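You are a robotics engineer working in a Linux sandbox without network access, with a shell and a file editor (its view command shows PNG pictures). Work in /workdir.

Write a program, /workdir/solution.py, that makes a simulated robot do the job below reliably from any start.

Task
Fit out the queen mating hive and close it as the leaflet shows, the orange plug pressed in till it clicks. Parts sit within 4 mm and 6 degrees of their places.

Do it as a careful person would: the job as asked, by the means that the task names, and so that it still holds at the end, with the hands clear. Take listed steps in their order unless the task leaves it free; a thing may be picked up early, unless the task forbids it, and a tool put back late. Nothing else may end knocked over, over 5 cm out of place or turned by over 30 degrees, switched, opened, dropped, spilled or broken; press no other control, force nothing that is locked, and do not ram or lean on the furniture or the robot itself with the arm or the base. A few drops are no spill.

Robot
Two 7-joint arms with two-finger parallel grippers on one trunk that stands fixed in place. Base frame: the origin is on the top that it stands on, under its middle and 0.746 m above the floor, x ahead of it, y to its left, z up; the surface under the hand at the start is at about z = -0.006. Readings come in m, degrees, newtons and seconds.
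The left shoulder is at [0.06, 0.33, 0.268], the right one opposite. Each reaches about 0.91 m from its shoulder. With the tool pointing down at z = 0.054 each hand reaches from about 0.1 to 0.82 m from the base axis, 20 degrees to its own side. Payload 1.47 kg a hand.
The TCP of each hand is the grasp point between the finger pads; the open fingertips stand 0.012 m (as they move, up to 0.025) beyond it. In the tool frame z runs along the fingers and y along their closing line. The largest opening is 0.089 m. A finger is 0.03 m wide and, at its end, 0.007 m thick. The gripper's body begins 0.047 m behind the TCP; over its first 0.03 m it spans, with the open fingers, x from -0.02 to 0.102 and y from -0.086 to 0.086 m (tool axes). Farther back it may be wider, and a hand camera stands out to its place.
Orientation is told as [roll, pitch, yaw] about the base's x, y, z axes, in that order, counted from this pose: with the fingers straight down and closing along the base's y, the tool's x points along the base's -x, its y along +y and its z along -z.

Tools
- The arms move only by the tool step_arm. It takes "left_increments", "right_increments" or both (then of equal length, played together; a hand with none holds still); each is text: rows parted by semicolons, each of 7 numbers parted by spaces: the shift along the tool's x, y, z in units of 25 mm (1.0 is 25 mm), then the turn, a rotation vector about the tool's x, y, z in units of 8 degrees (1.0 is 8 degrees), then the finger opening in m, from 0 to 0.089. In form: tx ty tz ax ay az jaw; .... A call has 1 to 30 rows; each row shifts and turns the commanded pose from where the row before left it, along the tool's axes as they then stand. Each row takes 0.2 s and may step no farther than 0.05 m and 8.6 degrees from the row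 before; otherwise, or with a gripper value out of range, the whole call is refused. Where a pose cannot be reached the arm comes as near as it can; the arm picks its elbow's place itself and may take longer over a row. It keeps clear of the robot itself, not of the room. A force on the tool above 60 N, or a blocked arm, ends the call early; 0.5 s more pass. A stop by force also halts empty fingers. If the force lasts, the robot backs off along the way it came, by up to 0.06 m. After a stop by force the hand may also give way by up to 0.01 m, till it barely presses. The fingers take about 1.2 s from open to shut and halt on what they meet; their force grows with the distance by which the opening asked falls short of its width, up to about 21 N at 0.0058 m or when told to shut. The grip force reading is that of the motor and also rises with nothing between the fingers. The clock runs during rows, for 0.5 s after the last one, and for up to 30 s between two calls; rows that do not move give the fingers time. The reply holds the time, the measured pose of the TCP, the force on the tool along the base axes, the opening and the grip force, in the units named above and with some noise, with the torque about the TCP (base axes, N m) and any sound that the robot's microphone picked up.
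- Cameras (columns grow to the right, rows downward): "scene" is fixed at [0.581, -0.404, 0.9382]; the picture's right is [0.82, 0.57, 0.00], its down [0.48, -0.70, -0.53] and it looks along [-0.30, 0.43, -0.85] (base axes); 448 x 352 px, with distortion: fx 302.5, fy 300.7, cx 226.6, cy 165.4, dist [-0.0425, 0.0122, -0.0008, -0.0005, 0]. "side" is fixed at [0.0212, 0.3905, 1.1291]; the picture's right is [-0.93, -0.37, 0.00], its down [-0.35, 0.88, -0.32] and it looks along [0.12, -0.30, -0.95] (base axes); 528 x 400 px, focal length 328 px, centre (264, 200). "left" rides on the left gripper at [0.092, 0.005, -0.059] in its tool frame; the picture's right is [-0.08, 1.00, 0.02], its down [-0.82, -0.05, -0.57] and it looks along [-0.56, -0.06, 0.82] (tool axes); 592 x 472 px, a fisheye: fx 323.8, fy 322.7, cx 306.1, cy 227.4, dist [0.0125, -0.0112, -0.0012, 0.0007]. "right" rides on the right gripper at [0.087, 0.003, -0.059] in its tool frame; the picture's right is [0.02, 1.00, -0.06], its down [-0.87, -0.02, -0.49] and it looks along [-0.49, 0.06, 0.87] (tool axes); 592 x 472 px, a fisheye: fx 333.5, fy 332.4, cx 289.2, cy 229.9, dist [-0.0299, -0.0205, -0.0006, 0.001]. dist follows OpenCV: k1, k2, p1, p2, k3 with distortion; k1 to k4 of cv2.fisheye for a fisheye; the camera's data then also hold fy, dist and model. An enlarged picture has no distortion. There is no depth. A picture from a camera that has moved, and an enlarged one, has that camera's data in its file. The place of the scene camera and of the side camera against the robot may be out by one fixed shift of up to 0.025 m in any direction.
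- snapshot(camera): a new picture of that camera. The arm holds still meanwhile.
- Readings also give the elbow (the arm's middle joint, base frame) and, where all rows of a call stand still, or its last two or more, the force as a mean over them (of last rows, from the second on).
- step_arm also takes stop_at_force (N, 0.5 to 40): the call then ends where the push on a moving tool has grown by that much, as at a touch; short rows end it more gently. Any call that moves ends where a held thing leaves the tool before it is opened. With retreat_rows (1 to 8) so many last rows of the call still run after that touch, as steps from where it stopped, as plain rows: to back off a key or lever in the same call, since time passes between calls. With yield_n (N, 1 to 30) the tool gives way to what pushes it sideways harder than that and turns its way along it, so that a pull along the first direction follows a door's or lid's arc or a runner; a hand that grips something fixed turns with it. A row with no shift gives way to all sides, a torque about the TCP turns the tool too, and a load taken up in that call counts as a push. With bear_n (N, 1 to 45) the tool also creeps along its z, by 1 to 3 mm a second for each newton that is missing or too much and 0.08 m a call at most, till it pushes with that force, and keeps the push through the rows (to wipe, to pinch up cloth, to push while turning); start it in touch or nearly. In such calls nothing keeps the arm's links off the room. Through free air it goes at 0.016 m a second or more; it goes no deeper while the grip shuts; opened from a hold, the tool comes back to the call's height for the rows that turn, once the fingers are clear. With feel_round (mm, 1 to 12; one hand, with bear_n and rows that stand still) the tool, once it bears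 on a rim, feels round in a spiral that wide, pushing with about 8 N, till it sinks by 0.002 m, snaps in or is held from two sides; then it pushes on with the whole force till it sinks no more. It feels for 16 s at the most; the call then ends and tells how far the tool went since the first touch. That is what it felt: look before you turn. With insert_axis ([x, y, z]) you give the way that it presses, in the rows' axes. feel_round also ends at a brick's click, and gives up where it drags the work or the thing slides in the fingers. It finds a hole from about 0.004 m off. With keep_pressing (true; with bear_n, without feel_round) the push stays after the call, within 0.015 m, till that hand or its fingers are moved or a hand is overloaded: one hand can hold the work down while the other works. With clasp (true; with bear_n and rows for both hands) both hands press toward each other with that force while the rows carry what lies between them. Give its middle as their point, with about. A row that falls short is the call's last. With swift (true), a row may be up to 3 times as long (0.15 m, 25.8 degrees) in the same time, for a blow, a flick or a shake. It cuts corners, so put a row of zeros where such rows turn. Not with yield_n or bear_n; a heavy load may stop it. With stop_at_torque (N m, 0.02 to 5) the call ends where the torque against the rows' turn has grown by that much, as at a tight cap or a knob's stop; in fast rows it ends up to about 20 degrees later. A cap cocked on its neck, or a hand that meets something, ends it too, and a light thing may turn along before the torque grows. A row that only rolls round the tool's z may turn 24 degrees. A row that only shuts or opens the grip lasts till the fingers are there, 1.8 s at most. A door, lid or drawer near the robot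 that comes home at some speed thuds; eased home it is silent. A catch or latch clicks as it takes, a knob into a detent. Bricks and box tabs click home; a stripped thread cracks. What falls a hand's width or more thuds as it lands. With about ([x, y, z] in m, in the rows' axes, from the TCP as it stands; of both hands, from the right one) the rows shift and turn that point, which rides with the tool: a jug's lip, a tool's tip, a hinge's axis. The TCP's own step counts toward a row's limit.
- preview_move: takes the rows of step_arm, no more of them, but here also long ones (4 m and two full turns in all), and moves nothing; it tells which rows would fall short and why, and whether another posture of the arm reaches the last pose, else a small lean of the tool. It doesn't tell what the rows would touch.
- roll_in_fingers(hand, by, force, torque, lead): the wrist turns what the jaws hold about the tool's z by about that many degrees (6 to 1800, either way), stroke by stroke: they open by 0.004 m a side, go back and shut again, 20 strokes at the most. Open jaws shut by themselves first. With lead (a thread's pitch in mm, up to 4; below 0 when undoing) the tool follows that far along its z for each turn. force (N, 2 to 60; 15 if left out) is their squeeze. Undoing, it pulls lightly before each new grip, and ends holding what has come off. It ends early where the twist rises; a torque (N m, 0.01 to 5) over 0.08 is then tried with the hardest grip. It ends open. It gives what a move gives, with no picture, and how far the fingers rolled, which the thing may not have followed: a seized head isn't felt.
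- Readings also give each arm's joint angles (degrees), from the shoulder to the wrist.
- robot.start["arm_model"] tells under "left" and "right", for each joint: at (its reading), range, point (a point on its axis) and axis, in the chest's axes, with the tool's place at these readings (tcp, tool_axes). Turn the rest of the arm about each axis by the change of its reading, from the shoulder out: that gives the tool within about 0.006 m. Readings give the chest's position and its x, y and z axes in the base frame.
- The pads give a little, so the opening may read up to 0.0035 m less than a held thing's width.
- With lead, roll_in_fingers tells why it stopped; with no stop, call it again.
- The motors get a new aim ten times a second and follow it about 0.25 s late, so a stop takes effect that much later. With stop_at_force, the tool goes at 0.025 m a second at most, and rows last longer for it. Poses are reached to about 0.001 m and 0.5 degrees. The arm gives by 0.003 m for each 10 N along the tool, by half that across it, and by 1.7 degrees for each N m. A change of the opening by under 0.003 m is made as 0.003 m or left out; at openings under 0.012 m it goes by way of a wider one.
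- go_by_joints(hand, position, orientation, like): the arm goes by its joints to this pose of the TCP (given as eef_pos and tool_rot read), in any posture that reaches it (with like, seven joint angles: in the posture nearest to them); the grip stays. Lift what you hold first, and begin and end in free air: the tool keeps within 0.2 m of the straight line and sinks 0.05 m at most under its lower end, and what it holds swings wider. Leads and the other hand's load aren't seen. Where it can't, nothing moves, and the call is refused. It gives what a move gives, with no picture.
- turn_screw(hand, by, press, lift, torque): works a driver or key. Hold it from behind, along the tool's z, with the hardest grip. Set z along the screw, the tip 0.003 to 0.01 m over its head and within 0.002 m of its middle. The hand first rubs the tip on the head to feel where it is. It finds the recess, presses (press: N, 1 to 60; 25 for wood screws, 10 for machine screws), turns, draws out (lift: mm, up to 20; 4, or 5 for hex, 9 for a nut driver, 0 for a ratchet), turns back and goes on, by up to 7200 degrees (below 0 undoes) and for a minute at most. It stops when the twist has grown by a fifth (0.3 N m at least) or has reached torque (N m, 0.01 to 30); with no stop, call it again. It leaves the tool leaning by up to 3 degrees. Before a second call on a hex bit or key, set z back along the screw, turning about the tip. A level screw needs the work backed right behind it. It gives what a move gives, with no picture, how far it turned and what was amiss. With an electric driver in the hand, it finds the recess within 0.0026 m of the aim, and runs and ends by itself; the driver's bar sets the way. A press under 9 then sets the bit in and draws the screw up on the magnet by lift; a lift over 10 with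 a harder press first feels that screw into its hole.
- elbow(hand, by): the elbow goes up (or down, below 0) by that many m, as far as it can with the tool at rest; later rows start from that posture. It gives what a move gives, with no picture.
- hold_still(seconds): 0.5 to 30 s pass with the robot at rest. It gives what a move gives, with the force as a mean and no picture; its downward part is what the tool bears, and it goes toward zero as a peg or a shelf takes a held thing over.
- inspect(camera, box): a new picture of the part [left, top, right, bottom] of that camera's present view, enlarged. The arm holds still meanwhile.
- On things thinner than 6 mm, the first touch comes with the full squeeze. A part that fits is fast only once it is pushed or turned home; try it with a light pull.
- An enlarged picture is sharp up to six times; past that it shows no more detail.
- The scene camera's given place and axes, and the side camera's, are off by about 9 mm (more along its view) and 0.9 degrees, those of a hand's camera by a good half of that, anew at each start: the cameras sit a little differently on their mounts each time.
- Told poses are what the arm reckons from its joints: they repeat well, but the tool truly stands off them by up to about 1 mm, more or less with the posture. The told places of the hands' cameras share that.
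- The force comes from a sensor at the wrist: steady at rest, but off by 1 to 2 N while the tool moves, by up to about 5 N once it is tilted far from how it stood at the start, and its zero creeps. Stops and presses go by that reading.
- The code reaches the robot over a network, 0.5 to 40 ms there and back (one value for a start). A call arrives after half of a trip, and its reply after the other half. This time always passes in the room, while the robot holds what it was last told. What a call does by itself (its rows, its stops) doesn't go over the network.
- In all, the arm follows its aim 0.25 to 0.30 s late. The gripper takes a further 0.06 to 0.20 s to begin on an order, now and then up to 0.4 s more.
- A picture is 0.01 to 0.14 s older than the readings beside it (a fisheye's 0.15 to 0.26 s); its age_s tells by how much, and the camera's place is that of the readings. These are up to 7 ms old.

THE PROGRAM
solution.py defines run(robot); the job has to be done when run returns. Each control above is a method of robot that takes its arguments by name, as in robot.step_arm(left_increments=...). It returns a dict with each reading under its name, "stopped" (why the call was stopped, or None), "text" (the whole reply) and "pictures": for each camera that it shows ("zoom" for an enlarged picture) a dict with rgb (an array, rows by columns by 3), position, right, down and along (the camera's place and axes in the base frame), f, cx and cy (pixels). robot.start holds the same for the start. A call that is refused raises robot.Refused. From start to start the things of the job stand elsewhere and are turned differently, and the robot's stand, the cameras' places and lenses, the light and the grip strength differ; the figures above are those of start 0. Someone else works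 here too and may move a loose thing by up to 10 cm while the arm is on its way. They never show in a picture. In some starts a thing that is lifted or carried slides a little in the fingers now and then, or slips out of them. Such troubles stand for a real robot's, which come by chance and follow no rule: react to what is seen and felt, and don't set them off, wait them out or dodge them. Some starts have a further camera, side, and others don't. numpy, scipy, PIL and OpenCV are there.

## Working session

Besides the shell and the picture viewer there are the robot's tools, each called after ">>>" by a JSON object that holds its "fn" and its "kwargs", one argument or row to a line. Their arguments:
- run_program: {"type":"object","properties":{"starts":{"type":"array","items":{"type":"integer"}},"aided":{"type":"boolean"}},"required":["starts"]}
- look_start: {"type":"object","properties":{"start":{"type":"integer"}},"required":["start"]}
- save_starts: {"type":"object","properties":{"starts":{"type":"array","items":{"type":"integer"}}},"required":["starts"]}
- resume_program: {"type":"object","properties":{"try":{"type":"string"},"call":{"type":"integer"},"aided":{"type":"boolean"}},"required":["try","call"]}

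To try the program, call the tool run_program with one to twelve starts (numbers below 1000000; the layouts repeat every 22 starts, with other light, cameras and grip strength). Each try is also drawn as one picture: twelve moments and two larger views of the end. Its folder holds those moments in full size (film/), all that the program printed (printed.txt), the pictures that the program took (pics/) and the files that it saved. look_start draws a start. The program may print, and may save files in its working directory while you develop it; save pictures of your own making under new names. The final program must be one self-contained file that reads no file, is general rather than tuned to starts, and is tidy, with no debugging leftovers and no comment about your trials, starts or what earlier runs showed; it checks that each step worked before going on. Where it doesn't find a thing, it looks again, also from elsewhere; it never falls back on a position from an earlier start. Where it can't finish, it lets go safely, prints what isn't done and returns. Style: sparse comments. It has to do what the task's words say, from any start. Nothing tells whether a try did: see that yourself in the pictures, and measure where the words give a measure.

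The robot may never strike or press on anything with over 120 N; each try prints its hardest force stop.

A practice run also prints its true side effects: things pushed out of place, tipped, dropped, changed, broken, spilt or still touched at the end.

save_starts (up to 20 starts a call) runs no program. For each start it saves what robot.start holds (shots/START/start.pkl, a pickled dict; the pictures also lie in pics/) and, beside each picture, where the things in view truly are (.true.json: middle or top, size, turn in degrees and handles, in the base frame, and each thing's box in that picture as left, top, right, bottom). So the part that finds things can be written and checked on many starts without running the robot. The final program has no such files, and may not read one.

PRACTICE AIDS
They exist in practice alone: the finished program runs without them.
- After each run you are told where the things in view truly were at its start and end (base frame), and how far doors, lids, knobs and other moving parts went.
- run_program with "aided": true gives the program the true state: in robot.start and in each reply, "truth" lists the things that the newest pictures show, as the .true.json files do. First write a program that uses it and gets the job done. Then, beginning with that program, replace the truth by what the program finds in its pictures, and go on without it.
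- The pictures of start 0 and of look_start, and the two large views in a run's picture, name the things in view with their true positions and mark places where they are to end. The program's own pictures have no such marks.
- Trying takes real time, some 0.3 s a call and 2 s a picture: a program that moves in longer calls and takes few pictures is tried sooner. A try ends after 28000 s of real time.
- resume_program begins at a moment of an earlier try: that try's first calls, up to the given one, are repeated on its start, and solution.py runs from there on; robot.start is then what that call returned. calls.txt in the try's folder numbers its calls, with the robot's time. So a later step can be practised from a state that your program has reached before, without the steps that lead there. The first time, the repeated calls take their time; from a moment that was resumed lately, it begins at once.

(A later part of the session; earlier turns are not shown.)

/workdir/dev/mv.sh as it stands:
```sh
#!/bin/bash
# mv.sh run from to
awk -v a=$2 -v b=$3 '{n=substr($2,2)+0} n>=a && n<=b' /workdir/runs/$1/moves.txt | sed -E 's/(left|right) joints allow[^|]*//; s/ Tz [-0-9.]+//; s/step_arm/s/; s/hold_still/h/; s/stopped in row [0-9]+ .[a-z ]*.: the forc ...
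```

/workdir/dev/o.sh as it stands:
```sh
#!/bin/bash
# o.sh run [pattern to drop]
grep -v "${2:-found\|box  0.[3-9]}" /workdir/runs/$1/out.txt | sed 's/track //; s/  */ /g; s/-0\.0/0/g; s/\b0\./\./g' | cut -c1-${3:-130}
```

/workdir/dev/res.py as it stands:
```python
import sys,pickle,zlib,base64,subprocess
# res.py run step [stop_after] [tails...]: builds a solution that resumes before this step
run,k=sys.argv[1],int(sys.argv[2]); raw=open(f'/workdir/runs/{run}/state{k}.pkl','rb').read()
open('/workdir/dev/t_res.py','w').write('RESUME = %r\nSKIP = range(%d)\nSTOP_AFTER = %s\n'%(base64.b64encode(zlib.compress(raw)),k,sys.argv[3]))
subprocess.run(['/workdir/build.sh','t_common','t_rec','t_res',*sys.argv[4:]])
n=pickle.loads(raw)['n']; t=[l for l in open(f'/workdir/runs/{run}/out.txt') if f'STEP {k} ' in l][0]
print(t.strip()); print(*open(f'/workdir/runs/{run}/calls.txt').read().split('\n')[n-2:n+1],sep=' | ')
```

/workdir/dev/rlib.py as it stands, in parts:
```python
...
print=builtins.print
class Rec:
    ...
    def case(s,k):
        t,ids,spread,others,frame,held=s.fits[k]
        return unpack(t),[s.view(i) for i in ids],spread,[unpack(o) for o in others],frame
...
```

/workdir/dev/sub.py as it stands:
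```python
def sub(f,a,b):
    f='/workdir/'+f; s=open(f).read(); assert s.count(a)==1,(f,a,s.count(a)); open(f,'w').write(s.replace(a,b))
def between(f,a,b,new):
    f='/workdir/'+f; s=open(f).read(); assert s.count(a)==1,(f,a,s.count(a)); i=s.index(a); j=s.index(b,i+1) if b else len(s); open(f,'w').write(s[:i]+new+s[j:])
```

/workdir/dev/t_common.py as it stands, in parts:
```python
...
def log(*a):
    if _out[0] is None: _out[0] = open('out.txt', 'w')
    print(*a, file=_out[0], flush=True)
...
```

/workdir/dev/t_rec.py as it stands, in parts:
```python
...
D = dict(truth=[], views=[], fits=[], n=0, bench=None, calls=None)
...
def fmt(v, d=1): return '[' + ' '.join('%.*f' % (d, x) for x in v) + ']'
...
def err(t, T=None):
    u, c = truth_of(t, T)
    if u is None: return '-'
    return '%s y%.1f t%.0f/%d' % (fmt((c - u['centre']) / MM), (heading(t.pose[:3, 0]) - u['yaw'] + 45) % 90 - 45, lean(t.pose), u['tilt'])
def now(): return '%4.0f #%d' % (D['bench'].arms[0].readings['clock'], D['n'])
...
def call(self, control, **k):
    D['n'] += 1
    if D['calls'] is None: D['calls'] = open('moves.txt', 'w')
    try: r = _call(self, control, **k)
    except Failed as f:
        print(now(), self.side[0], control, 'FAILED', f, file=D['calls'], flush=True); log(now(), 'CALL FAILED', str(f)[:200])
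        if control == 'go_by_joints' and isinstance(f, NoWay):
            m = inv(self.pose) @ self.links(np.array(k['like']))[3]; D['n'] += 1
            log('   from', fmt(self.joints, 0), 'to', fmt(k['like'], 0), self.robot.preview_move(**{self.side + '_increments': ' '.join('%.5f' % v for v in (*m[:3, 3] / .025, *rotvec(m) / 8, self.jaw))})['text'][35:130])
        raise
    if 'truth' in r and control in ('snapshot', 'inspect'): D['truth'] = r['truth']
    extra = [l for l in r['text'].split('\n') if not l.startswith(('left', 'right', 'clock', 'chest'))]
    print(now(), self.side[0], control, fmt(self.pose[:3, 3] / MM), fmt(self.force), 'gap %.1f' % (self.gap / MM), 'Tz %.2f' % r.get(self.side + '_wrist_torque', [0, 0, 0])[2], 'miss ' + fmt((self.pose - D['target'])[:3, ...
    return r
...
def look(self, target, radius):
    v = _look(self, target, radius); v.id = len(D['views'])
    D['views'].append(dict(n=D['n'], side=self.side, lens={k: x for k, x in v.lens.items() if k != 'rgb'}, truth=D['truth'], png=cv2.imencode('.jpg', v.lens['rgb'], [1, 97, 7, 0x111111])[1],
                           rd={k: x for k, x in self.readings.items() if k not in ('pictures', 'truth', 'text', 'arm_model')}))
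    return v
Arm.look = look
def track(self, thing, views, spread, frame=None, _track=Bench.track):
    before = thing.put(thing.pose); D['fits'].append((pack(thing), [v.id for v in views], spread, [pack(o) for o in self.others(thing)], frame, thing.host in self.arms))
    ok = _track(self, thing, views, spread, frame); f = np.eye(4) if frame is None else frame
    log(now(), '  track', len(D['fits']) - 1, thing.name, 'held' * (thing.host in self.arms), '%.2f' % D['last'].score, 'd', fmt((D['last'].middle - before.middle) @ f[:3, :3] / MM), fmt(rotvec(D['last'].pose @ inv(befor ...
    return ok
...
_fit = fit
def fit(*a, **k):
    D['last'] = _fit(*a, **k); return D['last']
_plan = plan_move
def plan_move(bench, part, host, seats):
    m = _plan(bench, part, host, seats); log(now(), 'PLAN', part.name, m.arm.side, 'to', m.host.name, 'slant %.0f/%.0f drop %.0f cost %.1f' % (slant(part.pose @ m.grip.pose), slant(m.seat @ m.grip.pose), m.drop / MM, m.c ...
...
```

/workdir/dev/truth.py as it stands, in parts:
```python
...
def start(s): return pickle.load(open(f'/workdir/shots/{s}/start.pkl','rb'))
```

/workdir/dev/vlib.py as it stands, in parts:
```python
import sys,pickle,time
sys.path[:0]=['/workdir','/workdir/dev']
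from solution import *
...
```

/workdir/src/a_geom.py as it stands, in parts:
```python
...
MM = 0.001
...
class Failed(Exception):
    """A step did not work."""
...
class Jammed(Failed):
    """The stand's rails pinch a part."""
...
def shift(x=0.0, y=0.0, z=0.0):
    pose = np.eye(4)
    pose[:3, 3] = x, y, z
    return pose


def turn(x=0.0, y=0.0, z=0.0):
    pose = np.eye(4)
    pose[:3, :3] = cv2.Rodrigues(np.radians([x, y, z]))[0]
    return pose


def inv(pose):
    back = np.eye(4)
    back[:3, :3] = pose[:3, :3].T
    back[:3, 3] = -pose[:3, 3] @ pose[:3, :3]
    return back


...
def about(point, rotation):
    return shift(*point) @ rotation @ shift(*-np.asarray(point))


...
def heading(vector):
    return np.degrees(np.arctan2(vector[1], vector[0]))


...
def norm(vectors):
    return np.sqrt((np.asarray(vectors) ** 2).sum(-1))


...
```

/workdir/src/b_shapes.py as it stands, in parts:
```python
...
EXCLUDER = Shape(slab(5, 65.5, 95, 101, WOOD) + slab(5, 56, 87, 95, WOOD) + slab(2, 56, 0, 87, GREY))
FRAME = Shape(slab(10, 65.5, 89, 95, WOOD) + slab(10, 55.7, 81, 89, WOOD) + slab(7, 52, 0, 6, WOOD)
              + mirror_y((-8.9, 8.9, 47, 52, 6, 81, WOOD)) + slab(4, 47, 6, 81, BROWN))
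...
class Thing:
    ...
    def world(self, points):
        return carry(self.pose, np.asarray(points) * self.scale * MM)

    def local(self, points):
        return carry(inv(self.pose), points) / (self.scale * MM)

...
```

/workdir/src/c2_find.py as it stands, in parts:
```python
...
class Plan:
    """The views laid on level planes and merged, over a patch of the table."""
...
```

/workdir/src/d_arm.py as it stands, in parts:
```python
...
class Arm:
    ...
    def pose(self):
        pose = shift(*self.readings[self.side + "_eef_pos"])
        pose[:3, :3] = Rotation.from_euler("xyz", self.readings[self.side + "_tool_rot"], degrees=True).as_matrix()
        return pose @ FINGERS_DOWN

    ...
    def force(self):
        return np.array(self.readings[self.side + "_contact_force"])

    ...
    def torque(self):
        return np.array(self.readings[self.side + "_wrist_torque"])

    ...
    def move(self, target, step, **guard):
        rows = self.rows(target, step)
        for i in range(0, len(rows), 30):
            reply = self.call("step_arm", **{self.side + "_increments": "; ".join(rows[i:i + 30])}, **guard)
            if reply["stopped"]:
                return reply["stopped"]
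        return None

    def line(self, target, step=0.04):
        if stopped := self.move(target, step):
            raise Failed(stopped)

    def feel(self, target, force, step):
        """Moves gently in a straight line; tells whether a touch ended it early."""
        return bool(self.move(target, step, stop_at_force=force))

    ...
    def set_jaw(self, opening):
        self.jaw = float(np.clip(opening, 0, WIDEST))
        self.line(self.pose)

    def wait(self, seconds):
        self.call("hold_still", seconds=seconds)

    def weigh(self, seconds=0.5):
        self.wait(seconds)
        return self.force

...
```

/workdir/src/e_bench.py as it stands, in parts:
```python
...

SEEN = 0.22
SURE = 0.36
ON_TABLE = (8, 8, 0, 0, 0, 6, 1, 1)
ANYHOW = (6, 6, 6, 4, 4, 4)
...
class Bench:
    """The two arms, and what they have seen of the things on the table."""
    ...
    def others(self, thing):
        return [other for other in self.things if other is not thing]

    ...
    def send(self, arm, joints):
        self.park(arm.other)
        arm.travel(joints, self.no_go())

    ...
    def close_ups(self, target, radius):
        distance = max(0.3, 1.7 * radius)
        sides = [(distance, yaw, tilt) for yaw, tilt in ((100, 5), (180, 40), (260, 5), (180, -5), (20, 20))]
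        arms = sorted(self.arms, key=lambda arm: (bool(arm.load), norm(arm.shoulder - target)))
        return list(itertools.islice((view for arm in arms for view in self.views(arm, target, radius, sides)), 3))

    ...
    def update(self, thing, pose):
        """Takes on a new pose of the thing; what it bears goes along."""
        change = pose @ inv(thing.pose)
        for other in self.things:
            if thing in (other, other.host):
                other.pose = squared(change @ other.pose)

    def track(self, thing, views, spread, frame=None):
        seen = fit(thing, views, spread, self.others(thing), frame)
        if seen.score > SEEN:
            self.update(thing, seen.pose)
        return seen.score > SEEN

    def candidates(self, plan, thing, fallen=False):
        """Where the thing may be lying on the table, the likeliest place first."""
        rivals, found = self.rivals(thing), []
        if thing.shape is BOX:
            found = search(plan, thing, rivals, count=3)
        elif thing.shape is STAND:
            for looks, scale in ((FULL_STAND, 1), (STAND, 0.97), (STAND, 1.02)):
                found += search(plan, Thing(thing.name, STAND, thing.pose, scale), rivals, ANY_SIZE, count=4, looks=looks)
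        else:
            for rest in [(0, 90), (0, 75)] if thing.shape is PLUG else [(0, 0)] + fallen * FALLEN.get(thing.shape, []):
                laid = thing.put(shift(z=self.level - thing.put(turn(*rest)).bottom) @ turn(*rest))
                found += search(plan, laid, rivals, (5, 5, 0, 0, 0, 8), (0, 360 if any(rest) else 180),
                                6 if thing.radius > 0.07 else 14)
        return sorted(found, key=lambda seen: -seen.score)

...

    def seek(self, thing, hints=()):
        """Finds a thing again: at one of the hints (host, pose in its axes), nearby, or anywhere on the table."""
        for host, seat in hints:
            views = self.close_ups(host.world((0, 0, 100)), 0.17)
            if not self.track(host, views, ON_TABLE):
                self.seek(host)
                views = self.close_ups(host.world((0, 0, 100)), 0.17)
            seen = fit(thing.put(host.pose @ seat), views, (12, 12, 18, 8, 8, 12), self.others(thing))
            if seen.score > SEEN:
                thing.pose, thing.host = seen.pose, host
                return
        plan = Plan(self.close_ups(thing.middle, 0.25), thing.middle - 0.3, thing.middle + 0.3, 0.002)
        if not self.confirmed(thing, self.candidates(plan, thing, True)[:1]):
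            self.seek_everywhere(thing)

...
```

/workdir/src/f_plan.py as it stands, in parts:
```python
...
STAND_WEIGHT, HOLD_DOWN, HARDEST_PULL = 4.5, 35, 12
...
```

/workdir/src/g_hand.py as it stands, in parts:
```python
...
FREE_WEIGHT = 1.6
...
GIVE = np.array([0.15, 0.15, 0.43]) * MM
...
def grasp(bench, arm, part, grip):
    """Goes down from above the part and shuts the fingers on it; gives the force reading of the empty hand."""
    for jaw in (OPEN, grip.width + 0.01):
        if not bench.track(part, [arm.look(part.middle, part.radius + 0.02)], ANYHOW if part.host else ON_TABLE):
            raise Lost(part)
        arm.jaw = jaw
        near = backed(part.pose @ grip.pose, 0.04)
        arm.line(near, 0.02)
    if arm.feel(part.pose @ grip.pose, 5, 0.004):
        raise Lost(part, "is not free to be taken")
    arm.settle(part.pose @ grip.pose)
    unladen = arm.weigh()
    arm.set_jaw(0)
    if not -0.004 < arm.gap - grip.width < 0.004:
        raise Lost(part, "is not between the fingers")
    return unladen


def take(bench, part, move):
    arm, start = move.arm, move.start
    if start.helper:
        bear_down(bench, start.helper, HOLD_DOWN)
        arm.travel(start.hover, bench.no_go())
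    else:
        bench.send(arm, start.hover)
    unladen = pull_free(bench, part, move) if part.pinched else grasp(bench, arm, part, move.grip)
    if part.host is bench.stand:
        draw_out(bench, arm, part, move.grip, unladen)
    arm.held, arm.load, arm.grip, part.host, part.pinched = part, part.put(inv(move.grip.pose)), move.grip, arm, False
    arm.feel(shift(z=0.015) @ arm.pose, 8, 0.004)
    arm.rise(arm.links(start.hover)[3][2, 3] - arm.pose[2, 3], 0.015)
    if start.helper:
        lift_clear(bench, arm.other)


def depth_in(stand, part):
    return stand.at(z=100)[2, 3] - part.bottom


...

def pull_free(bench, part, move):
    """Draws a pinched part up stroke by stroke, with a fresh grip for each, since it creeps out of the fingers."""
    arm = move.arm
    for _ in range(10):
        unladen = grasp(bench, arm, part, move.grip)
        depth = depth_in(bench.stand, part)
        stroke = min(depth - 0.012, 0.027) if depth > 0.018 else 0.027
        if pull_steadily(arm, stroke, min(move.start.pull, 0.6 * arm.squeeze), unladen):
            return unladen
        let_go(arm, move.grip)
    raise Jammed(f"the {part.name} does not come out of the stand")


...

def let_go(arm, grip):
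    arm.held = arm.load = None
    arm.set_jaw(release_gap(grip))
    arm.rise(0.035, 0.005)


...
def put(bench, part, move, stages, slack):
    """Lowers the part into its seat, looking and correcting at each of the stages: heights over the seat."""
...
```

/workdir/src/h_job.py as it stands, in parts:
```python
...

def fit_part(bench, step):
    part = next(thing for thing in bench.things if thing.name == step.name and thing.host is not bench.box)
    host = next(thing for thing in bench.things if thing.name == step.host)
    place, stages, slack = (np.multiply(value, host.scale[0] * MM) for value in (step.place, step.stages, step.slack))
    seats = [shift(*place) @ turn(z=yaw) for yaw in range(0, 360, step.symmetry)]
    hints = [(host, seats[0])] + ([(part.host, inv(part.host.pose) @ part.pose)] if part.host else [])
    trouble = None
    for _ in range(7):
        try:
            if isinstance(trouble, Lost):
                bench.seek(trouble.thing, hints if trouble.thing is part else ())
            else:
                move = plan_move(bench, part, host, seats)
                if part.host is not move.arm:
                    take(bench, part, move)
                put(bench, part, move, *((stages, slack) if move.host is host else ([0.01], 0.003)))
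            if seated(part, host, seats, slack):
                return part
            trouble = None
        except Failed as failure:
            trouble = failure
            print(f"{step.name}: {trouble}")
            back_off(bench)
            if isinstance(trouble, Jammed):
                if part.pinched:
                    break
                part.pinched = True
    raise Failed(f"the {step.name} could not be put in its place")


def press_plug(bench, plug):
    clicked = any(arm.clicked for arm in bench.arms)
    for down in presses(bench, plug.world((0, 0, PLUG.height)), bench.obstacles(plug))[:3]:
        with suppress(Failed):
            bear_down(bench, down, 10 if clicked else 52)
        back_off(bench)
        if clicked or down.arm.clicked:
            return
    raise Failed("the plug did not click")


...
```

View /workdir/runs/025_start76/film.png

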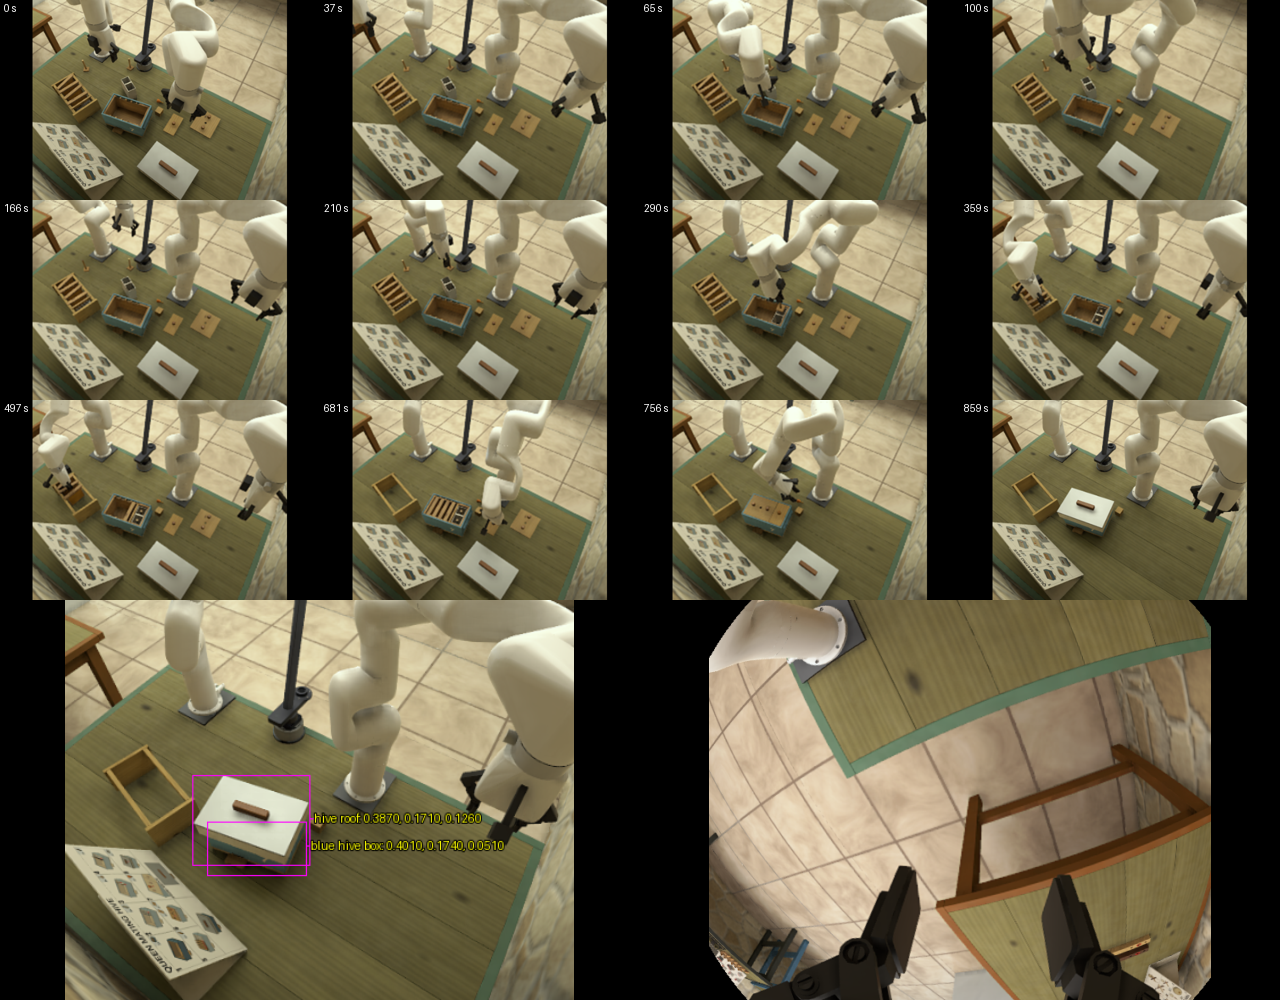

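```bash
cd /workdir && dev/mv.sh 025_start74 221 251 70 | grep -n TOUCH; for r in 68 73 76 66; do dev/o.sh 025_start$r | sed -n '/STEP 10/,/STEP 11/p' | grep "PLAN"; grep -a "heard" runs/025_start$r/moves.txt | cut -c1-140; done; cat > /tmp/e4.py <<'E'
import sys; sys.path.insert(0,'/workdir/dev')
from sub import *
between('src/e_bench.py','    def track(','    def candidates','''    def track(self, thing, views, spread, frame=None, least=SEEN):
        seen = fit(thing, views, spread, self.others(thing), frame)
        if seen.score > least:
            self.update(thing, seen.pose)
        return seen.score > least

''')
between('src/e_bench.py','    def seek(','        plan = Plan(self.close_ups(thing.middle','''    def seek_in(self, host, thing, seats):
        """Looks for a thing at some poses in its host's axes; tells whether it is near one of them."""
        views = self.close_ups(host.world((0, 0, host.shape.height)), 0.17)
        if not self.track(host, views, ON_TABLE, least=PLAIN):
            self.seek(host.host or host)
            views = self.close_ups(host.world((0, 0, host.shape.height)), 0.17)
        found = [fit(thing.put(host.pose @ seat), views, (10, 10, 14, 6, 6, 10), self.others(thing)) for seat in seats]
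        best = max(found, key=lambda seen: seen.score)
        if best.score > PLAIN:
            thing.pose, thing.host = best.pose, host.host or host
        return best.score > PLAIN

    def seek(self, thing):
        """Finds a thing on the table again: near where it was, or else anywhere."""
''')
sub('src/e_bench.py','SEEN = 0.22\nSURE = 0.36\n','SEEN, PLAIN, SURE = 0.22, 0.3, 0.36\n')
sub('src/g_hand.py','''        if not bench.track(part, [arm.look(part.middle, part.radius + 0.02)], ANYHOW if part.host else ON_TABLE):
''','''        spread, least = (ANYHOW, PLAIN) if part.host else (ON_TABLE, SEEN)
        if not bench.track(part, [arm.look(part.middle, part.radius + 0.02)], spread, least=least):
''')
sub('src/g_hand.py','''    arm, start = move.arm, move.start
    if start.helper:
        bear_down(bench, start.helper, HOLD_DOWN)
''','''    arm, start, pull = move.arm, move.start, move.start.pull
    if start.helper:
        pull *= min(1, bear_down(bench, start.helper, HOLD_DOWN, 0.024) / HOLD_DOWN)
''')
sub('src/g_hand.py','pull_free(bench, part, move) if','pull_free(bench, arm, part, move.grip, pull) if')
between('src/g_hand.py','def pull_free','def let_go','''def pull_free(bench, arm, part, grip, pull):
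    """Draws a pinched part up stroke by stroke, with a fresh grip for each, since it creeps out of the fingers."""
    for _ in range(10):
        unladen = grasp(bench, arm, part, grip)
        depth = depth_in(bench.stand, part)
        stroke = min(depth - 0.012, 0.027) if depth > 0.018 else 0.027
        free = pull_steadily(arm, stroke, np.clip(pull, 2.5, 0.6 * arm.squeeze), unladen)
        part.pose = arm.pose @ inv(grip.pose)
        if free:
            return unladen
        let_go(arm, grip)
    raise Jammed(f"the {part.name} does not come out of the stand")


def pull_steadily(arm, stroke, pull, unladen):
    """Keeps up an upward pull for the length of the stroke, yielding to twist; tells whether the part came free."""
    course, heights = arm.pose, []
    while (risen := arm.pose[2, 3] - course[2, 3]) < stroke and arm.gap > 0.002:
        push = arm.force - unladen
        if pull + push[2] > 0.7:
            course = about(course[:3, 3], turn(z=3 * np.trunc(arm.torque[2] / 0.6))) @ course
            arm.line(shift(*(push * GIVE)[:2], risen + 0.0015) @ course)
            if (unladen - arm.weigh(2))[2] < FREE_WEIGHT and heights and arm.gap > 0.002:
                return True
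        else:
            arm.wait(10)
            heights.append(risen)
            if len(heights) > 15 and risen < heights[-16] + 0.001:
                raise Jammed("it sticks fast between the stand's rails")
    return False


def bear_down(bench, down, force, reach):
    """Sets the shut fingers down and pushes on till the force is reached or something clicks; gives the force."""
    arm = down.arm
    bench.send(arm, down.hover)
    arm.set_jaw(0)
    arm.line(shift(z=0.012) @ down.pose, 0.01)
    unladen, arm.clicked = arm.weigh(), False
    if not arm.feel(shift(z=-0.012) @ down.pose, 4, 0.002):
        raise Failed("the fingers met nothing to press on")
    for _ in np.arange(0, reach, 0.0015):
        push = arm.force - unladen
        if push[2] > force or arm.clicked:
            break
        arm.line(shift(*(push * GIVE)[:2], -0.0015) @ arm.pose)
    return (arm.force - unladen)[2]


''')
sub('src/h_job.py','10 if clicked else 52)','10 if clicked else 52, 0.05)')
sub('src/h_job.py','''    hints = [(host, seats[0])] + ([(part.host, inv(part.host.pose) @ part.pose)] if part.host else [])
''','')
sub('src/h_job.py','bench.seek(trouble.thing, hints if trouble.thing is part else ())','find_again(bench, trouble.thing, host, seats)')
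sub('src/h_job.py','def fit_part','''def find_again(bench, thing, host, seats):
    """Looks for a lost thing: first in the stand or the box if it was last over one of them, then on the table."""
    def was_over(other):
        return thing is not other and (np.abs(other.local(thing.middle)[:2]) < other.shape.high.max(0)[:2]).all()

    if was_over(bench.stand) and thing.shape in (EXCLUDER, FRAME):
        last = inv(bench.stand.pose) @ thing.pose
        fall = depth_in(bench.stand, thing) - (thing.shape.height - 9) * thing.scale[2] * MM
        found = bench.seek_in(bench.stand, thing, [shift(z=z) @ last for z in (fall, fall / 2, 0, 0.02)])
    else:
        found = was_over(bench.box) and bench.seek_in(host, thing, seats[:1])
    if not found:
        bench.seek(thing)


def fit_part''')
sub('dev/t_rec.py',"log(now(), 'CALL FAILED', str(f)[:200])","log(now(), 'CALL FAILED', str(f)[:200], *(isinstance(f, Lost) and [self.readings['stopped'], fmt(self.pose[:3, 3] / MM), self.gap] or []))")
sub('dev/t_rec.py',"    D['last'] = _fit(*a, **k); return D['last']","""    D['last'] = _fit(*a, **k)
    if a[2][2] == 14: log(now(), '  hint', a[0].name, '%.2f' % D['last'].score, err(D['last']))
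    return D['last']""")
sub('dev/t_rec.py',"def track(self, thing, views, spread, frame=None, _track=Bench.track):","def track(self, thing, views, spread, frame=None, least=SEEN, _track=Bench.track):")
sub('dev/t_rec.py',"_track(self, thing, views, spread, frame)","_track(self, thing, views, spread, frame, least)")
E
python3 /tmp/e4.py; dev/o.sh 025_start66 | sed -n '/STEP 4/,/STEP 5 /p'
```

```text
 756 #519 PLAN plug right to crown board slant 45/30 drop 5 cost 1.9 
 832 #576 l step_arm [360.6 59.8 159.7] [-4.9 4.0 33.5] gap 0.0 Tz 0.00 miss [0.5 -0.1 0.5]0.1 heard: snap
 807 #570 PLAN plug left to crown board slant 60/30 drop 5 cost 1.7 
 872 #613 r step_arm [387.9 -6.7 149.6] [-4.0 -2.1 9.9] gap 0.0 Tz 0.00 miss [0.2 0.1 0.6]0.1 heard: snap
 748 #507 PLAN plug left to crown board slant 45/30 drop 5 cost 2.1 
 795 #541 l step_arm [394.2 138.2 152.6] [-2.1 -0.3 4.3] gap 0.0 Tz 0.01 miss [0.1 -0.2 0.4]0.1 heard: snap
2242 #996 PLAN plug left to crown board slant 45/30 drop 4 cost 1.8 
2298 #1036 r step_arm [384.7 38.7 163.9] [0.0 0.2 5.1] gap 0.0 Tz 0.02 miss [-0.0 -0.0 0.6]0.1 heard: snap
1785 #636 STEP 4 frame
1785 #636 PLAN frame right to box slant 1/0 drop 0 cost .0 
1794 #641 37 frame .31 d [2.5 9.2 -.5] [.5 0 .6] err [9.7 17.9 -.9] y0.2 t0/0 
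1797 #644 38 frame .30 d [1.6 -.4 2.1] [.1 .3 .0] err [11.2 17.5 1.3] y0.2 t0/0 
1802 #646 SAY frame: the frame is not free to be taken
1845 #675 40 stand .35 d [-8.8 -9.1 0] [.0 0 .6] err [.0 .1 -.1] y0.2 t0/0 
1845 #675 PLAN frame right to box slant 5/0 drop 0 cost .1 
1849 #678 41 frame .66 d [-.1 .7 -1.0] [.6 -.6 .1] err [-1.5 -2.1 -1.3] y0 t4/4 
1852 #681 42 frame .64 d [.0 .3 .7] [.1 .1 .0] err [-1.5 -1.8 -.6] y0.0 t4/4 
1881 #705 44 frame held .30 d [-.1 -.1 .0] [.0 0 .2] err [1.2 -.5 -1.3] y0.6 t0/2 
1886 #709 46 frame held .30 d [-.2 -.1 .0] [.0 0 .2] err [1.5 -.8 -1.6] y0.7 t0/2 
1896 #714 48 frame held .34 d [.0 .0 .1] [-.1 .0 -.2] err [1.8 -.4 -1.9] y0.6 t0/2 
1906 #723 50 frame .81 d [.0 .0 .8] [.1 .0 0] err [-.4 -.7 -1.3] y0.6 t0/0 
1906 #723 STEP 5 frame
```

```bash
cd /workdir && cat > /tmp/e5.py <<'E'
import sys; sys.path.insert(0,'/workdir/dev')
from sub import *
sub('src/g_hand.py','< FREE_WEIGHT and heights and arm.gap','< FREE_WEIGHT and risen > 0.004 and arm.gap')
sub('src/e_bench.py','0.22, 0.3, 0.36','0.22, 0.33, 0.36')
E
python3 /tmp/e5.py; python3 dev/res.py 025_start71 3 6; python3 -m pyflakes solution.py 2>&1 | head -5
```

```text
324 #187 STEP 3 excluder
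186 324.3 s hold_still | 187 324.3 s inspect | 188 326.4 s go_by_joints
python3.13: No module named pyflakes
```

>>> {"fn": "resume_program", "kwargs": {
  "try": "025_start71",
  "call": 187,
  "aided": true
}}

```text
start 71: the program ran to its end; ended at 2360 s after 639 calls; force stops 0; side effects: none; picture: runs/026_start71/film.png
truly, at the start (base frame, m): blue hive box middle [0.433, 0.032, 0.064], turned -178.0 degrees; comb frame middle [0.357, -0.174, 0.065], turned 92.0 degrees; comb frame middle [0.359, -0.224, 0.065], turned 92.0 degrees; comb frame middle [0.361, -0.275, 0.065], turned 92.0 degrees; comb frame middle [0.362, -0.325, 0.065], turned 92.0 degrees; wire queen excluder middle [0.356, -0.126, 0.062], turned -88.0 degrees; white syrup feeder middle [0.139, 0.111, 0.053], turned -4.0 degrees; cork float middle [0.244, -0.007, 0.049], turned -135.0 degrees; cork float middle [0.169, -0.38, 0.049], turned 109.0 degrees; crown board middle [0.212, 0.518, 0.015], turned -127.0 degrees; narrow feeder lid middle [0.345, 0.357, 0.015], turned -96.0 degrees; hive roof middle [0.521, 0.345, 0.042], turned -93.0 degrees; orange queen cell plug middle [0.385, 0.262, 0.011], turned -152.0 degrees; plug block middle [0.3, 0.257, 0.018], turned -90.0 degrees; frame stand middle [0.359, -0.223, 0.051], turned -88.0 degrees; leaflet middle [0.738, 0.067, 0.142], turned -96.0 degrees
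truly, at the end (base frame, m): blue hive box middle [0.433, 0.032, 0.064], turned -178.0 degrees; comb frame middle [0.358, -0.174, 0.062], turned 92.0 degrees; comb frame middle [0.453, 0.016, 0.069], turned 2.0 degrees; comb frame middle [0.362, -0.276, 0.062], turned 92.0 degrees; comb frame middle [0.417, 0.017, 0.069], turned 2.0 degrees; wire queen excluder middle [0.392, 0.016, 0.066], turned -178.0 degrees; white syrup feeder middle [0.359, 0.013, 0.065], turned 1.0 degrees; cork float middle [0.361, 0.043, 0.067], turned 2.0 degrees; cork float middle [0.362, -0.014, 0.067], turned -179.0 degrees; crown board middle [0.212, 0.518, 0.015], turned -127.0 degrees; narrow feeder lid middle [0.345, 0.357, 0.015], turned -96.0 degrees; hive roof middle [0.521, 0.345, 0.042], turned -93.0 degrees; orange queen cell plug middle [0.385, 0.262, 0.011], turned -152.0 degrees; frame stand middle [0.36, -0.224, 0.051], turned -88.0 degrees; leaflet middle [0.738, 0.067, 0.142], turned -96.0 degrees; plug block middle [0.3, 0.257, 0.018], turned -90.0 degrees
excluder: the excluder is pinched in the stand
frame: the frame does not go in
```

```bash
cd /workdir; dev/o.sh 026_start71
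```

```text
 324 #187 STEP 3 excluder
 324 #187 PLAN excluder left to box slant 0/0 drop 11 cost .7 
 327 #190 0 excluder .64 d [-.2 .1 -1.2] [.2 -.1 0] err [-.1 -.2 -1.9] y-.1 t0/0 
 330 #193 1 excluder .64 d [-.3 .4 -.1] [.1 .3 .0] err [-.4 .3 -2.1] y0 t0/0 
 340 #201 SAY excluder: the excluder is pinched in the stand
 348 #205 PLAN excluder left to box slant 0/0 drop 11 cost 1.0 pull 10.3 at [75 62 125] slant 0
 387 #230 2 excluder .65 d [-.4 .0 -.7] [-.1 -.1 0] err [-.8 .3 -2.8] y0 t0/0 
 391 #233 3 excluder .52 d [-.1 .5 .2] [.1 .4 .0] err [-.9 .8 -2.6] y0.0 t1/0 
 763 #311 4 excluder .55 d [-.2 .1 -.1] [.2 -.4 .1] err [.3 .5 -1.3] y0.3 t0/0 
 765 #314 5 excluder .60 d [-.3 .2 -.2] [.1 .2 -.1] err [.0 .7 -1.5] y0.2 t0/0 
1138 #393 6 excluder .61 d [.9 0 -.2] [.2 .2 .2] err [.4 -.3 -1.1] y0.2 t0/0 
1141 #396 7 excluder .61 d [-.2 .2 -.4] [.1 .1 -.2] err [.2 -.1 -1.4] y0 t0/0 
1486 #474 8 excluder .58 d [.6 -.4 -.5] [.1 -.3 .1] err [.6 -.2 -1.0] y0.1 t1/0 
1488 #477 9 excluder .60 d [-.2 .2 -.4] [.0 .0 -.1] err [.3 -.1 -1.4] y0.0 t1/0 
1675 #526 11 excluder held .45 d [.2 .4 .0] [.5 .0 -.1] err [.3 -.5 -.1] y-.3 t1/0 
1679 #530 13 excluder held .60 d [.0 -.2 0] [.0 0 -.1] err [-.1 -.3 .3] y-.4 t0/1 
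1689 #534 15 excluder held .67 d [.0 -.2 0] [-.1 0 .2] err [.3 .2 -.8] y-.2 t0/1 
1699 #543 17 excluder .42 d [.1 -.3 7.3] [.3 .3 -.2] err [.9 .1 -4.4] y0.4 t0/1 
1699 #543 PLAN excluder right to box slant 0/0 drop 5 cost 1.3 
1709 #549 18 excluder .44 d [-.6 .5 .5] [-.2 0 -.1] err [.3 .6 -4.0] y0.3 t0/1 
1713 #552 19 excluder .81 d [.9 -.3 2.7] [-.5 -.4 .0] err [1.2 .3 -1.2] y0.3 t0/1 
1728 #564 21 excluder held .64 d [.0 -.2 -.1] [-.2 0 0] err [.7 -.7 -1.0] y-.2 t0/1 
1732 #568 23 excluder held .67 d [.0 .0 0] [0 0 -.1] err [.1 -.3 -1.1] y-.3 t0/1 
1745 #575 25 excluder held .77 d [0 .3 0] [0 .0 -.1] err [.2 -.6 -1.5] y-.4 t0/1 
1757 #586 27 excluder .80 d [.7 -.7 .5] [.0 -.2 .1] err [.5 -.5 -1.3] y-.3 t0/0 
1757 #586 STEP 4 frame
1757 #586 PLAN frame right to box slant 0/0 drop 1 cost .1 
1761 #589 28 frame .72 d [1.6 .2 -3.4] [.0 -.6 .1] err [.5 -.4 -1.0] y0.1 t1/0 
1764 #592 29 frame .70 d [-.9 -.3 -.8] [0 .5 0] err [-.5 -.7 -1.8] y0.1 t0/0 
1988 #640 31 frame held .33 d [-.3 .0 -.1] [0 0 -.1] err [-.2 .1 -1.9] y-.5 t0/0 
1992 #644 33 frame held .33 d [0 .1 .0] [0 0 0] err [.2 -.4 -2.3] y-.5 t0/0 
2004 #650 35 frame held .36 d [-.1 -.1 .1] [0 .0 0] err [.3 .3 -1.8] y-.5 t0/0 
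2028 #671 37 frame held .66 d [-.3 .5 1.4] [.0 -.2 .1] err [.0 .6 -.6] y0.1 t0/0 
2048 #690 39 frame held .67 d [.4 .3 -.5] [.1 -.1 .0] err [.5 -.5 -.6] y-.4 t0/0 
2066 #705 SAY frame: the frame does not go in
2073 #707 PLAN frame right to box slant 0/0 drop 2 cost .1 
2084 #712 41 frame held .43 d [0 -.1 .0] [.0 0 .1] err [-.5 0 -1.2] y0 t0/0 
2088 #716 43 frame held .51 d [-.1 -.2 .0] [.1 0 .1] err [-.5 .3 -1.5] y0.6 t0/1 
2098 #721 45 frame held .43 d [.2 -.3 .1] [.1 0 .0] err [-.9 1.0 -1.6] y0.6 t0/0 
2108 #730 47 frame .79 d [.1 .3 .7] [.3 .2 -.1] err [-.6 -.2 -1.0] y0.5 t0/0 
2108 #730 STEP 5 frame
2108 #730 PLAN frame left to box slant 0/0 drop 0 cost .0 
2119 #736 48 frame .68 d [-.2 -.9 -1.5] [.1 -1.1 .2] err [-2.0 -.1 1.3] y0.2 t1/0 
2122 #739 49 frame .65 d [.3 .0 -2.4] [.1 -.5 .1] err [-1.7 0 -1.2] y0.3 t2/0 
2305 #781 51 frame held .23 d [0 .2 -.1] [.1 .0 .1] err [.9 1.9 .3] y0.7 t0/1 
2309 #785 53 frame held .20 d [.0 .1 -.1] [.2 .0 .1] err [1.1 2.5 -.6] y0.7 t0/1 NOT SEEN
2322 #792 55 frame held .29 d [0 -.1 .0] [.0 0 .0] err [.4 2.7 -.6] y0.7 t0/1 
2349 #815 57 frame held .49 d [3.0 .1 -.4] [.1 .0 -.1] err [1.0 .5 -1.4] y-.4 t0/0 
2360 #826 59 frame .62 d [.5 -.9 1.5] [.1 .0 .1] err [.5 .6 -.1] y-.3 t0/0 
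2360 #826 STEP 6 frame
2360 #826 END
```

```bash
cd /workdir && dev/mv.sh 026_start71 650 667 90; dev/mv.sh 026_start71 721 728 90; dev/mv.sh 026_start71 534 540 90
```

```text
2004 #650 r snapshot [417.5 16.1 152.4] [0.1 0.2 -0.4] gap 20.7 taken
2005 #651 r s [417.2 15.9 154.3] [0.2 -0.1 -0.7] gap 20.7 miss [-0.3 0.2 0.3]0.2 head pan,
2008 #652 r s [417.7 15.8 135.8] [0.3 0.1 0.1] gap 20.7 miss [0.1 0.2 2.2]0.3 head pan, ti
2008 #653 r s [417.2 14.5 135.8] [0.6 0.7 0.8] gap 20.5 miss [-0.4 0.3 0.7]0.2 head pan, t
2009 #654 r s [417.2 14.3 135.8] [0.8 0.5 0.4] gap 20.5 miss [-0.4 -0.6 2.2]0.2 head pan, 
2010 #655 r s [416.8 16.2 135.7] [0.4 -0.4 0.6] gap 20.5 miss [-0.7 -0.7 0.6]0.2 head pan,
2011 #656 r s [416.8 16.2 135.7] [0.1 -0.2 0.5] gap 20.7 miss [-0.7 -0.0 2.1]0.2 head pan,
2012 #657 r s [416.8 16.0 135.8] [0.5 -0.3 0.4] gap 20.7 miss [0.8 0.5 0.7]0.7 head pan, t
2013 #658 r s [416.4 16.2 135.9] [0.6 0.1 0.6] gap 20.7 miss [-0.4 0.6 2.3]0.4 head pan, t
2014 #659 r s [418.1 15.8 135.8] [-1.8 1.2 2.5] gap 20.7 miss [-1.0 0.2 0.7]0.3 head pan, 
2015 #660 r s [418.4 15.1 135.7] [-0.5 -0.5 1.3] gap 20.7 miss [0.1 -0.5 2.1]0.3 head pan,
2017 #661 r s [418.0 14.3 135.7] [-0.5 2.0 0.5] gap 20.7 miss [0.4 1.3 0.6]0.4 head pan, t
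2018 #662 r s [417.9 14.2 135.7] [-0.3 0.9 0.2] gap 20.7 miss [0.3 -0.1 2.1]0.4 head pan, 
2019 #663 r s [417.5 16.1 135.7] [-0.1 -2.3 0.9] gap 20.7 miss [0.0 -2.1 0.6]0.4 head pan,
2020 #664 r s [417.3 16.5 135.7] [0.4 0.4 0.4] gap 20.7 miss [-0.2 -0.4 2.1]0.4 head pan, 
2021 #665 r s [417.7 16.1 154.0] [0.1 -0.1 -0.9] gap 20.7 miss [0.1 0.5 -0.3]0.4 head pan,
2024 #666 l go_by_joints [402.6 321.8 405.3] [0.8 -0.1 0.8] gap 59.6 head pan, tilt: [10.5
2026 #667 l go_by_joints [229.0 71.1 377.9] [0.6 -0.4 1.0] gap 59.6 head pan, tilt: [10.5,
2098 #721 r snapshot [417.4 16.7 151.9] [0.3 0.0 -0.5] gap 20.5 taken
2099 #722 r s [417.2 16.6 153.5] [0.4 0.0 -0.5] gap 20.5 miss [-0.2 -0.5 0.2]0.3 head pan,
2100 #723 r s [417.2 17.5 153.2] [0.5 0.1 -0.4] gap 20.5 miss [-0.1 0.6 -0.3]0.6 head pan,
2101 #724 r s [417.3 16.6 153.0] [0.1 0.3 -0.5] gap 20.5 miss [0.0 -0.8 -0.3]0.3 head pan,
2103 #725 r s [418.0 17.8 135.7] [0.4 -0.3 0.5] gap 20.5 miss [0.6 0.6 1.9]0.3 head pan, t
2104 #726 r s [418.0 17.8 135.6] [0.1 -0.1 0.0] gap 24.8 miss [0.0 0.0 -0.1]0.0 head pan, 
2106 #727 r s [417.7 17.3 170.5] [0.1 0.1 -0.3] gap 24.8 miss [-0.3 -0.5 -0.1]0.0 head pan
2107 #728 r s [417.7 17.7 210.7] [0.0 0.2 -0.4] gap 60.0 miss [0.0 0.3 0.2]0.0 head pan, t
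1689 #534 l snapshot [392.7 15.0 153.5] [0.5 -0.2 0.5] gap 10.3 taken
1690 #535 l s [391.2 15.7 153.2] [0.4 -0.1 0.3] gap 10.3 miss [-0.6 0.4 -0.9]0.1 head pan,
1691 #536 l s [392.0 15.2 154.6] [0.6 -0.1 0.5] gap 10.3 miss [0.5 -0.3 0.7]0.2 head pan, 
1692 #537 l s [391.9 15.1 154.7] [0.4 -0.2 0.4] gap 10.3 miss [0.1 -0.2 0.3]0.1 head pan, 
1694 #538 l s [391.9 15.5 144.3] [0.2 0.1 1.2] gap 10.3 miss [0.3 0.1 0.8]0.6 head pan, ti
1694 #539 l s [391.8 15.5 144.1] [0.4 -0.1 0.8] gap 14.5 miss [-0.1 0.0 -0.2]0.0 head pan,
1697 #540 l s [391.7 16.1 180.0] [0.5 0.0 0.4] gap 14.5 miss [-0.1 0.6 0.9]0.0 head pan, t
```

```bash
cd /workdir/dev && cat > r14.py <<'E'
from rlib import *
import collections
rng=np.random.default_rng(0); G=collections.defaultdict(lambda:([],[]))
for run in ('025_start68','025_start73','025_start76'):
    r=Rec(run)
    for k,f in enumerate(r.fits):
        if f[5] or (f[0][0]=='box' and k%3): continue
        c=list(r.case(k)); key=(f[0][0],f[2][:3]); G[key][0].append(fit(*c).score); t=c[0]
        for i in range(4):
            a=rng.uniform(0,360) if i<2 else heading(t.pose[:3,0])+90*rng.integers(4); c[0]=t.put(shift(*turn(z=a)[:2,0]*rng.uniform(.015,.1))@t.pose); s=fit(*c)
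            if norm(s.middle-t.middle)>.006: G[key][1].append(s.score)
for k,(a,b) in sorted(G.items()): print(k,len(a),np.sort(a)[:4],len(b),np.sort(b)[::-1][:6])
E
python3 r14.py
```

```text
('box', (5, 5, 0)) 44 [0. 0. 0. 0.] 176 [0.58 0.32 0.32 0.32 0.3  0.3 ]
('crown board', (4, 4, 12)) 3 [0.45 0.45 0.5 ] 12 [0.24 0.23 0.22 0.18 0.13 0.13]
('crown board', (5, 5, 0)) 9 [0.3  0.35 0.38 0.38] 36 [0.25 0.18 0.18 0.18 0.17 0.16]
('crown board', (8, 8, 0)) 6 [0.42 0.49 0.5  0.51] 24 [0.21 0.19 0.19 0.17 0.16 0.16]
('excluder', (4, 4, 12)) 3 [0.69 0.77 0.8 ] 12 [0.31 0.29 0.29 0.24 0.22 0.22]
('excluder', (6, 6, 6)) 6 [0.44 0.66 0.66 0.68] 24 [0.38 0.33 0.3  0.28 0.26 0.24]
('feeder', (4, 4, 12)) 3 [0.74 0.78 0.79] 12 [0.22 0.22 0.21 0.15 0.14 0.12]
('feeder', (8, 8, 0)) 6 [0.48 0.61 0.71 0.79] 24 [0.23 0.21 0.19 0.18 0.18 0.16]
('float', (4, 4, 12)) 6 [0.38 0.38 0.43 0.44] 24 [0.53 0.29 0.18 0.13 0.11 0.11]
('float', (8, 8, 0)) 12 [0.35 0.38 0.4  0.42] 48 [0.15 0.12 0.12 0.12 0.12 0.1 ]
('frame', (4, 4, 12)) 12 [0.59 0.75 0.77 0.78] 48 [0.68 0.44 0.36 0.35 0.35 0.33]
('frame', (6, 6, 6)) 24 [0.49 0.56 0.58 0.6 ] 96 [0.54 0.4  0.38 0.37 0.33 0.33]
('lid', (4, 4, 12)) 3 [0.43 0.44 0.53] 12 [0.29 0.21 0.19 0.19 0.14 0.14]
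('lid', (8, 8, 0)) 6 [0.43 0.46 0.47 0.48] 24 [0.19 0.18 0.16 0.15 0.14 0.13]
('plug', (4, 4, 12)) 3 [0.71 0.75 0.89] 12 [0.14 0.11 0.05 0.04 0.04 0.04]
('plug', (8, 8, 0)) 6 [0.58 0.61 0.62 0.64] 24 [0.1  0.08 0.04 0.04 0.04 0.03]
('roof', (4, 4, 12)) 3 [0.45 0.46 0.47] 12 [0.22 0.17 0.16 0.16 0.15 0.13]
('roof', (8, 8, 0)) 6 [0.53 0.54 0.59 0.66] 24 [0.32 0.3  0.27 0.23 0.17 0.17]
```

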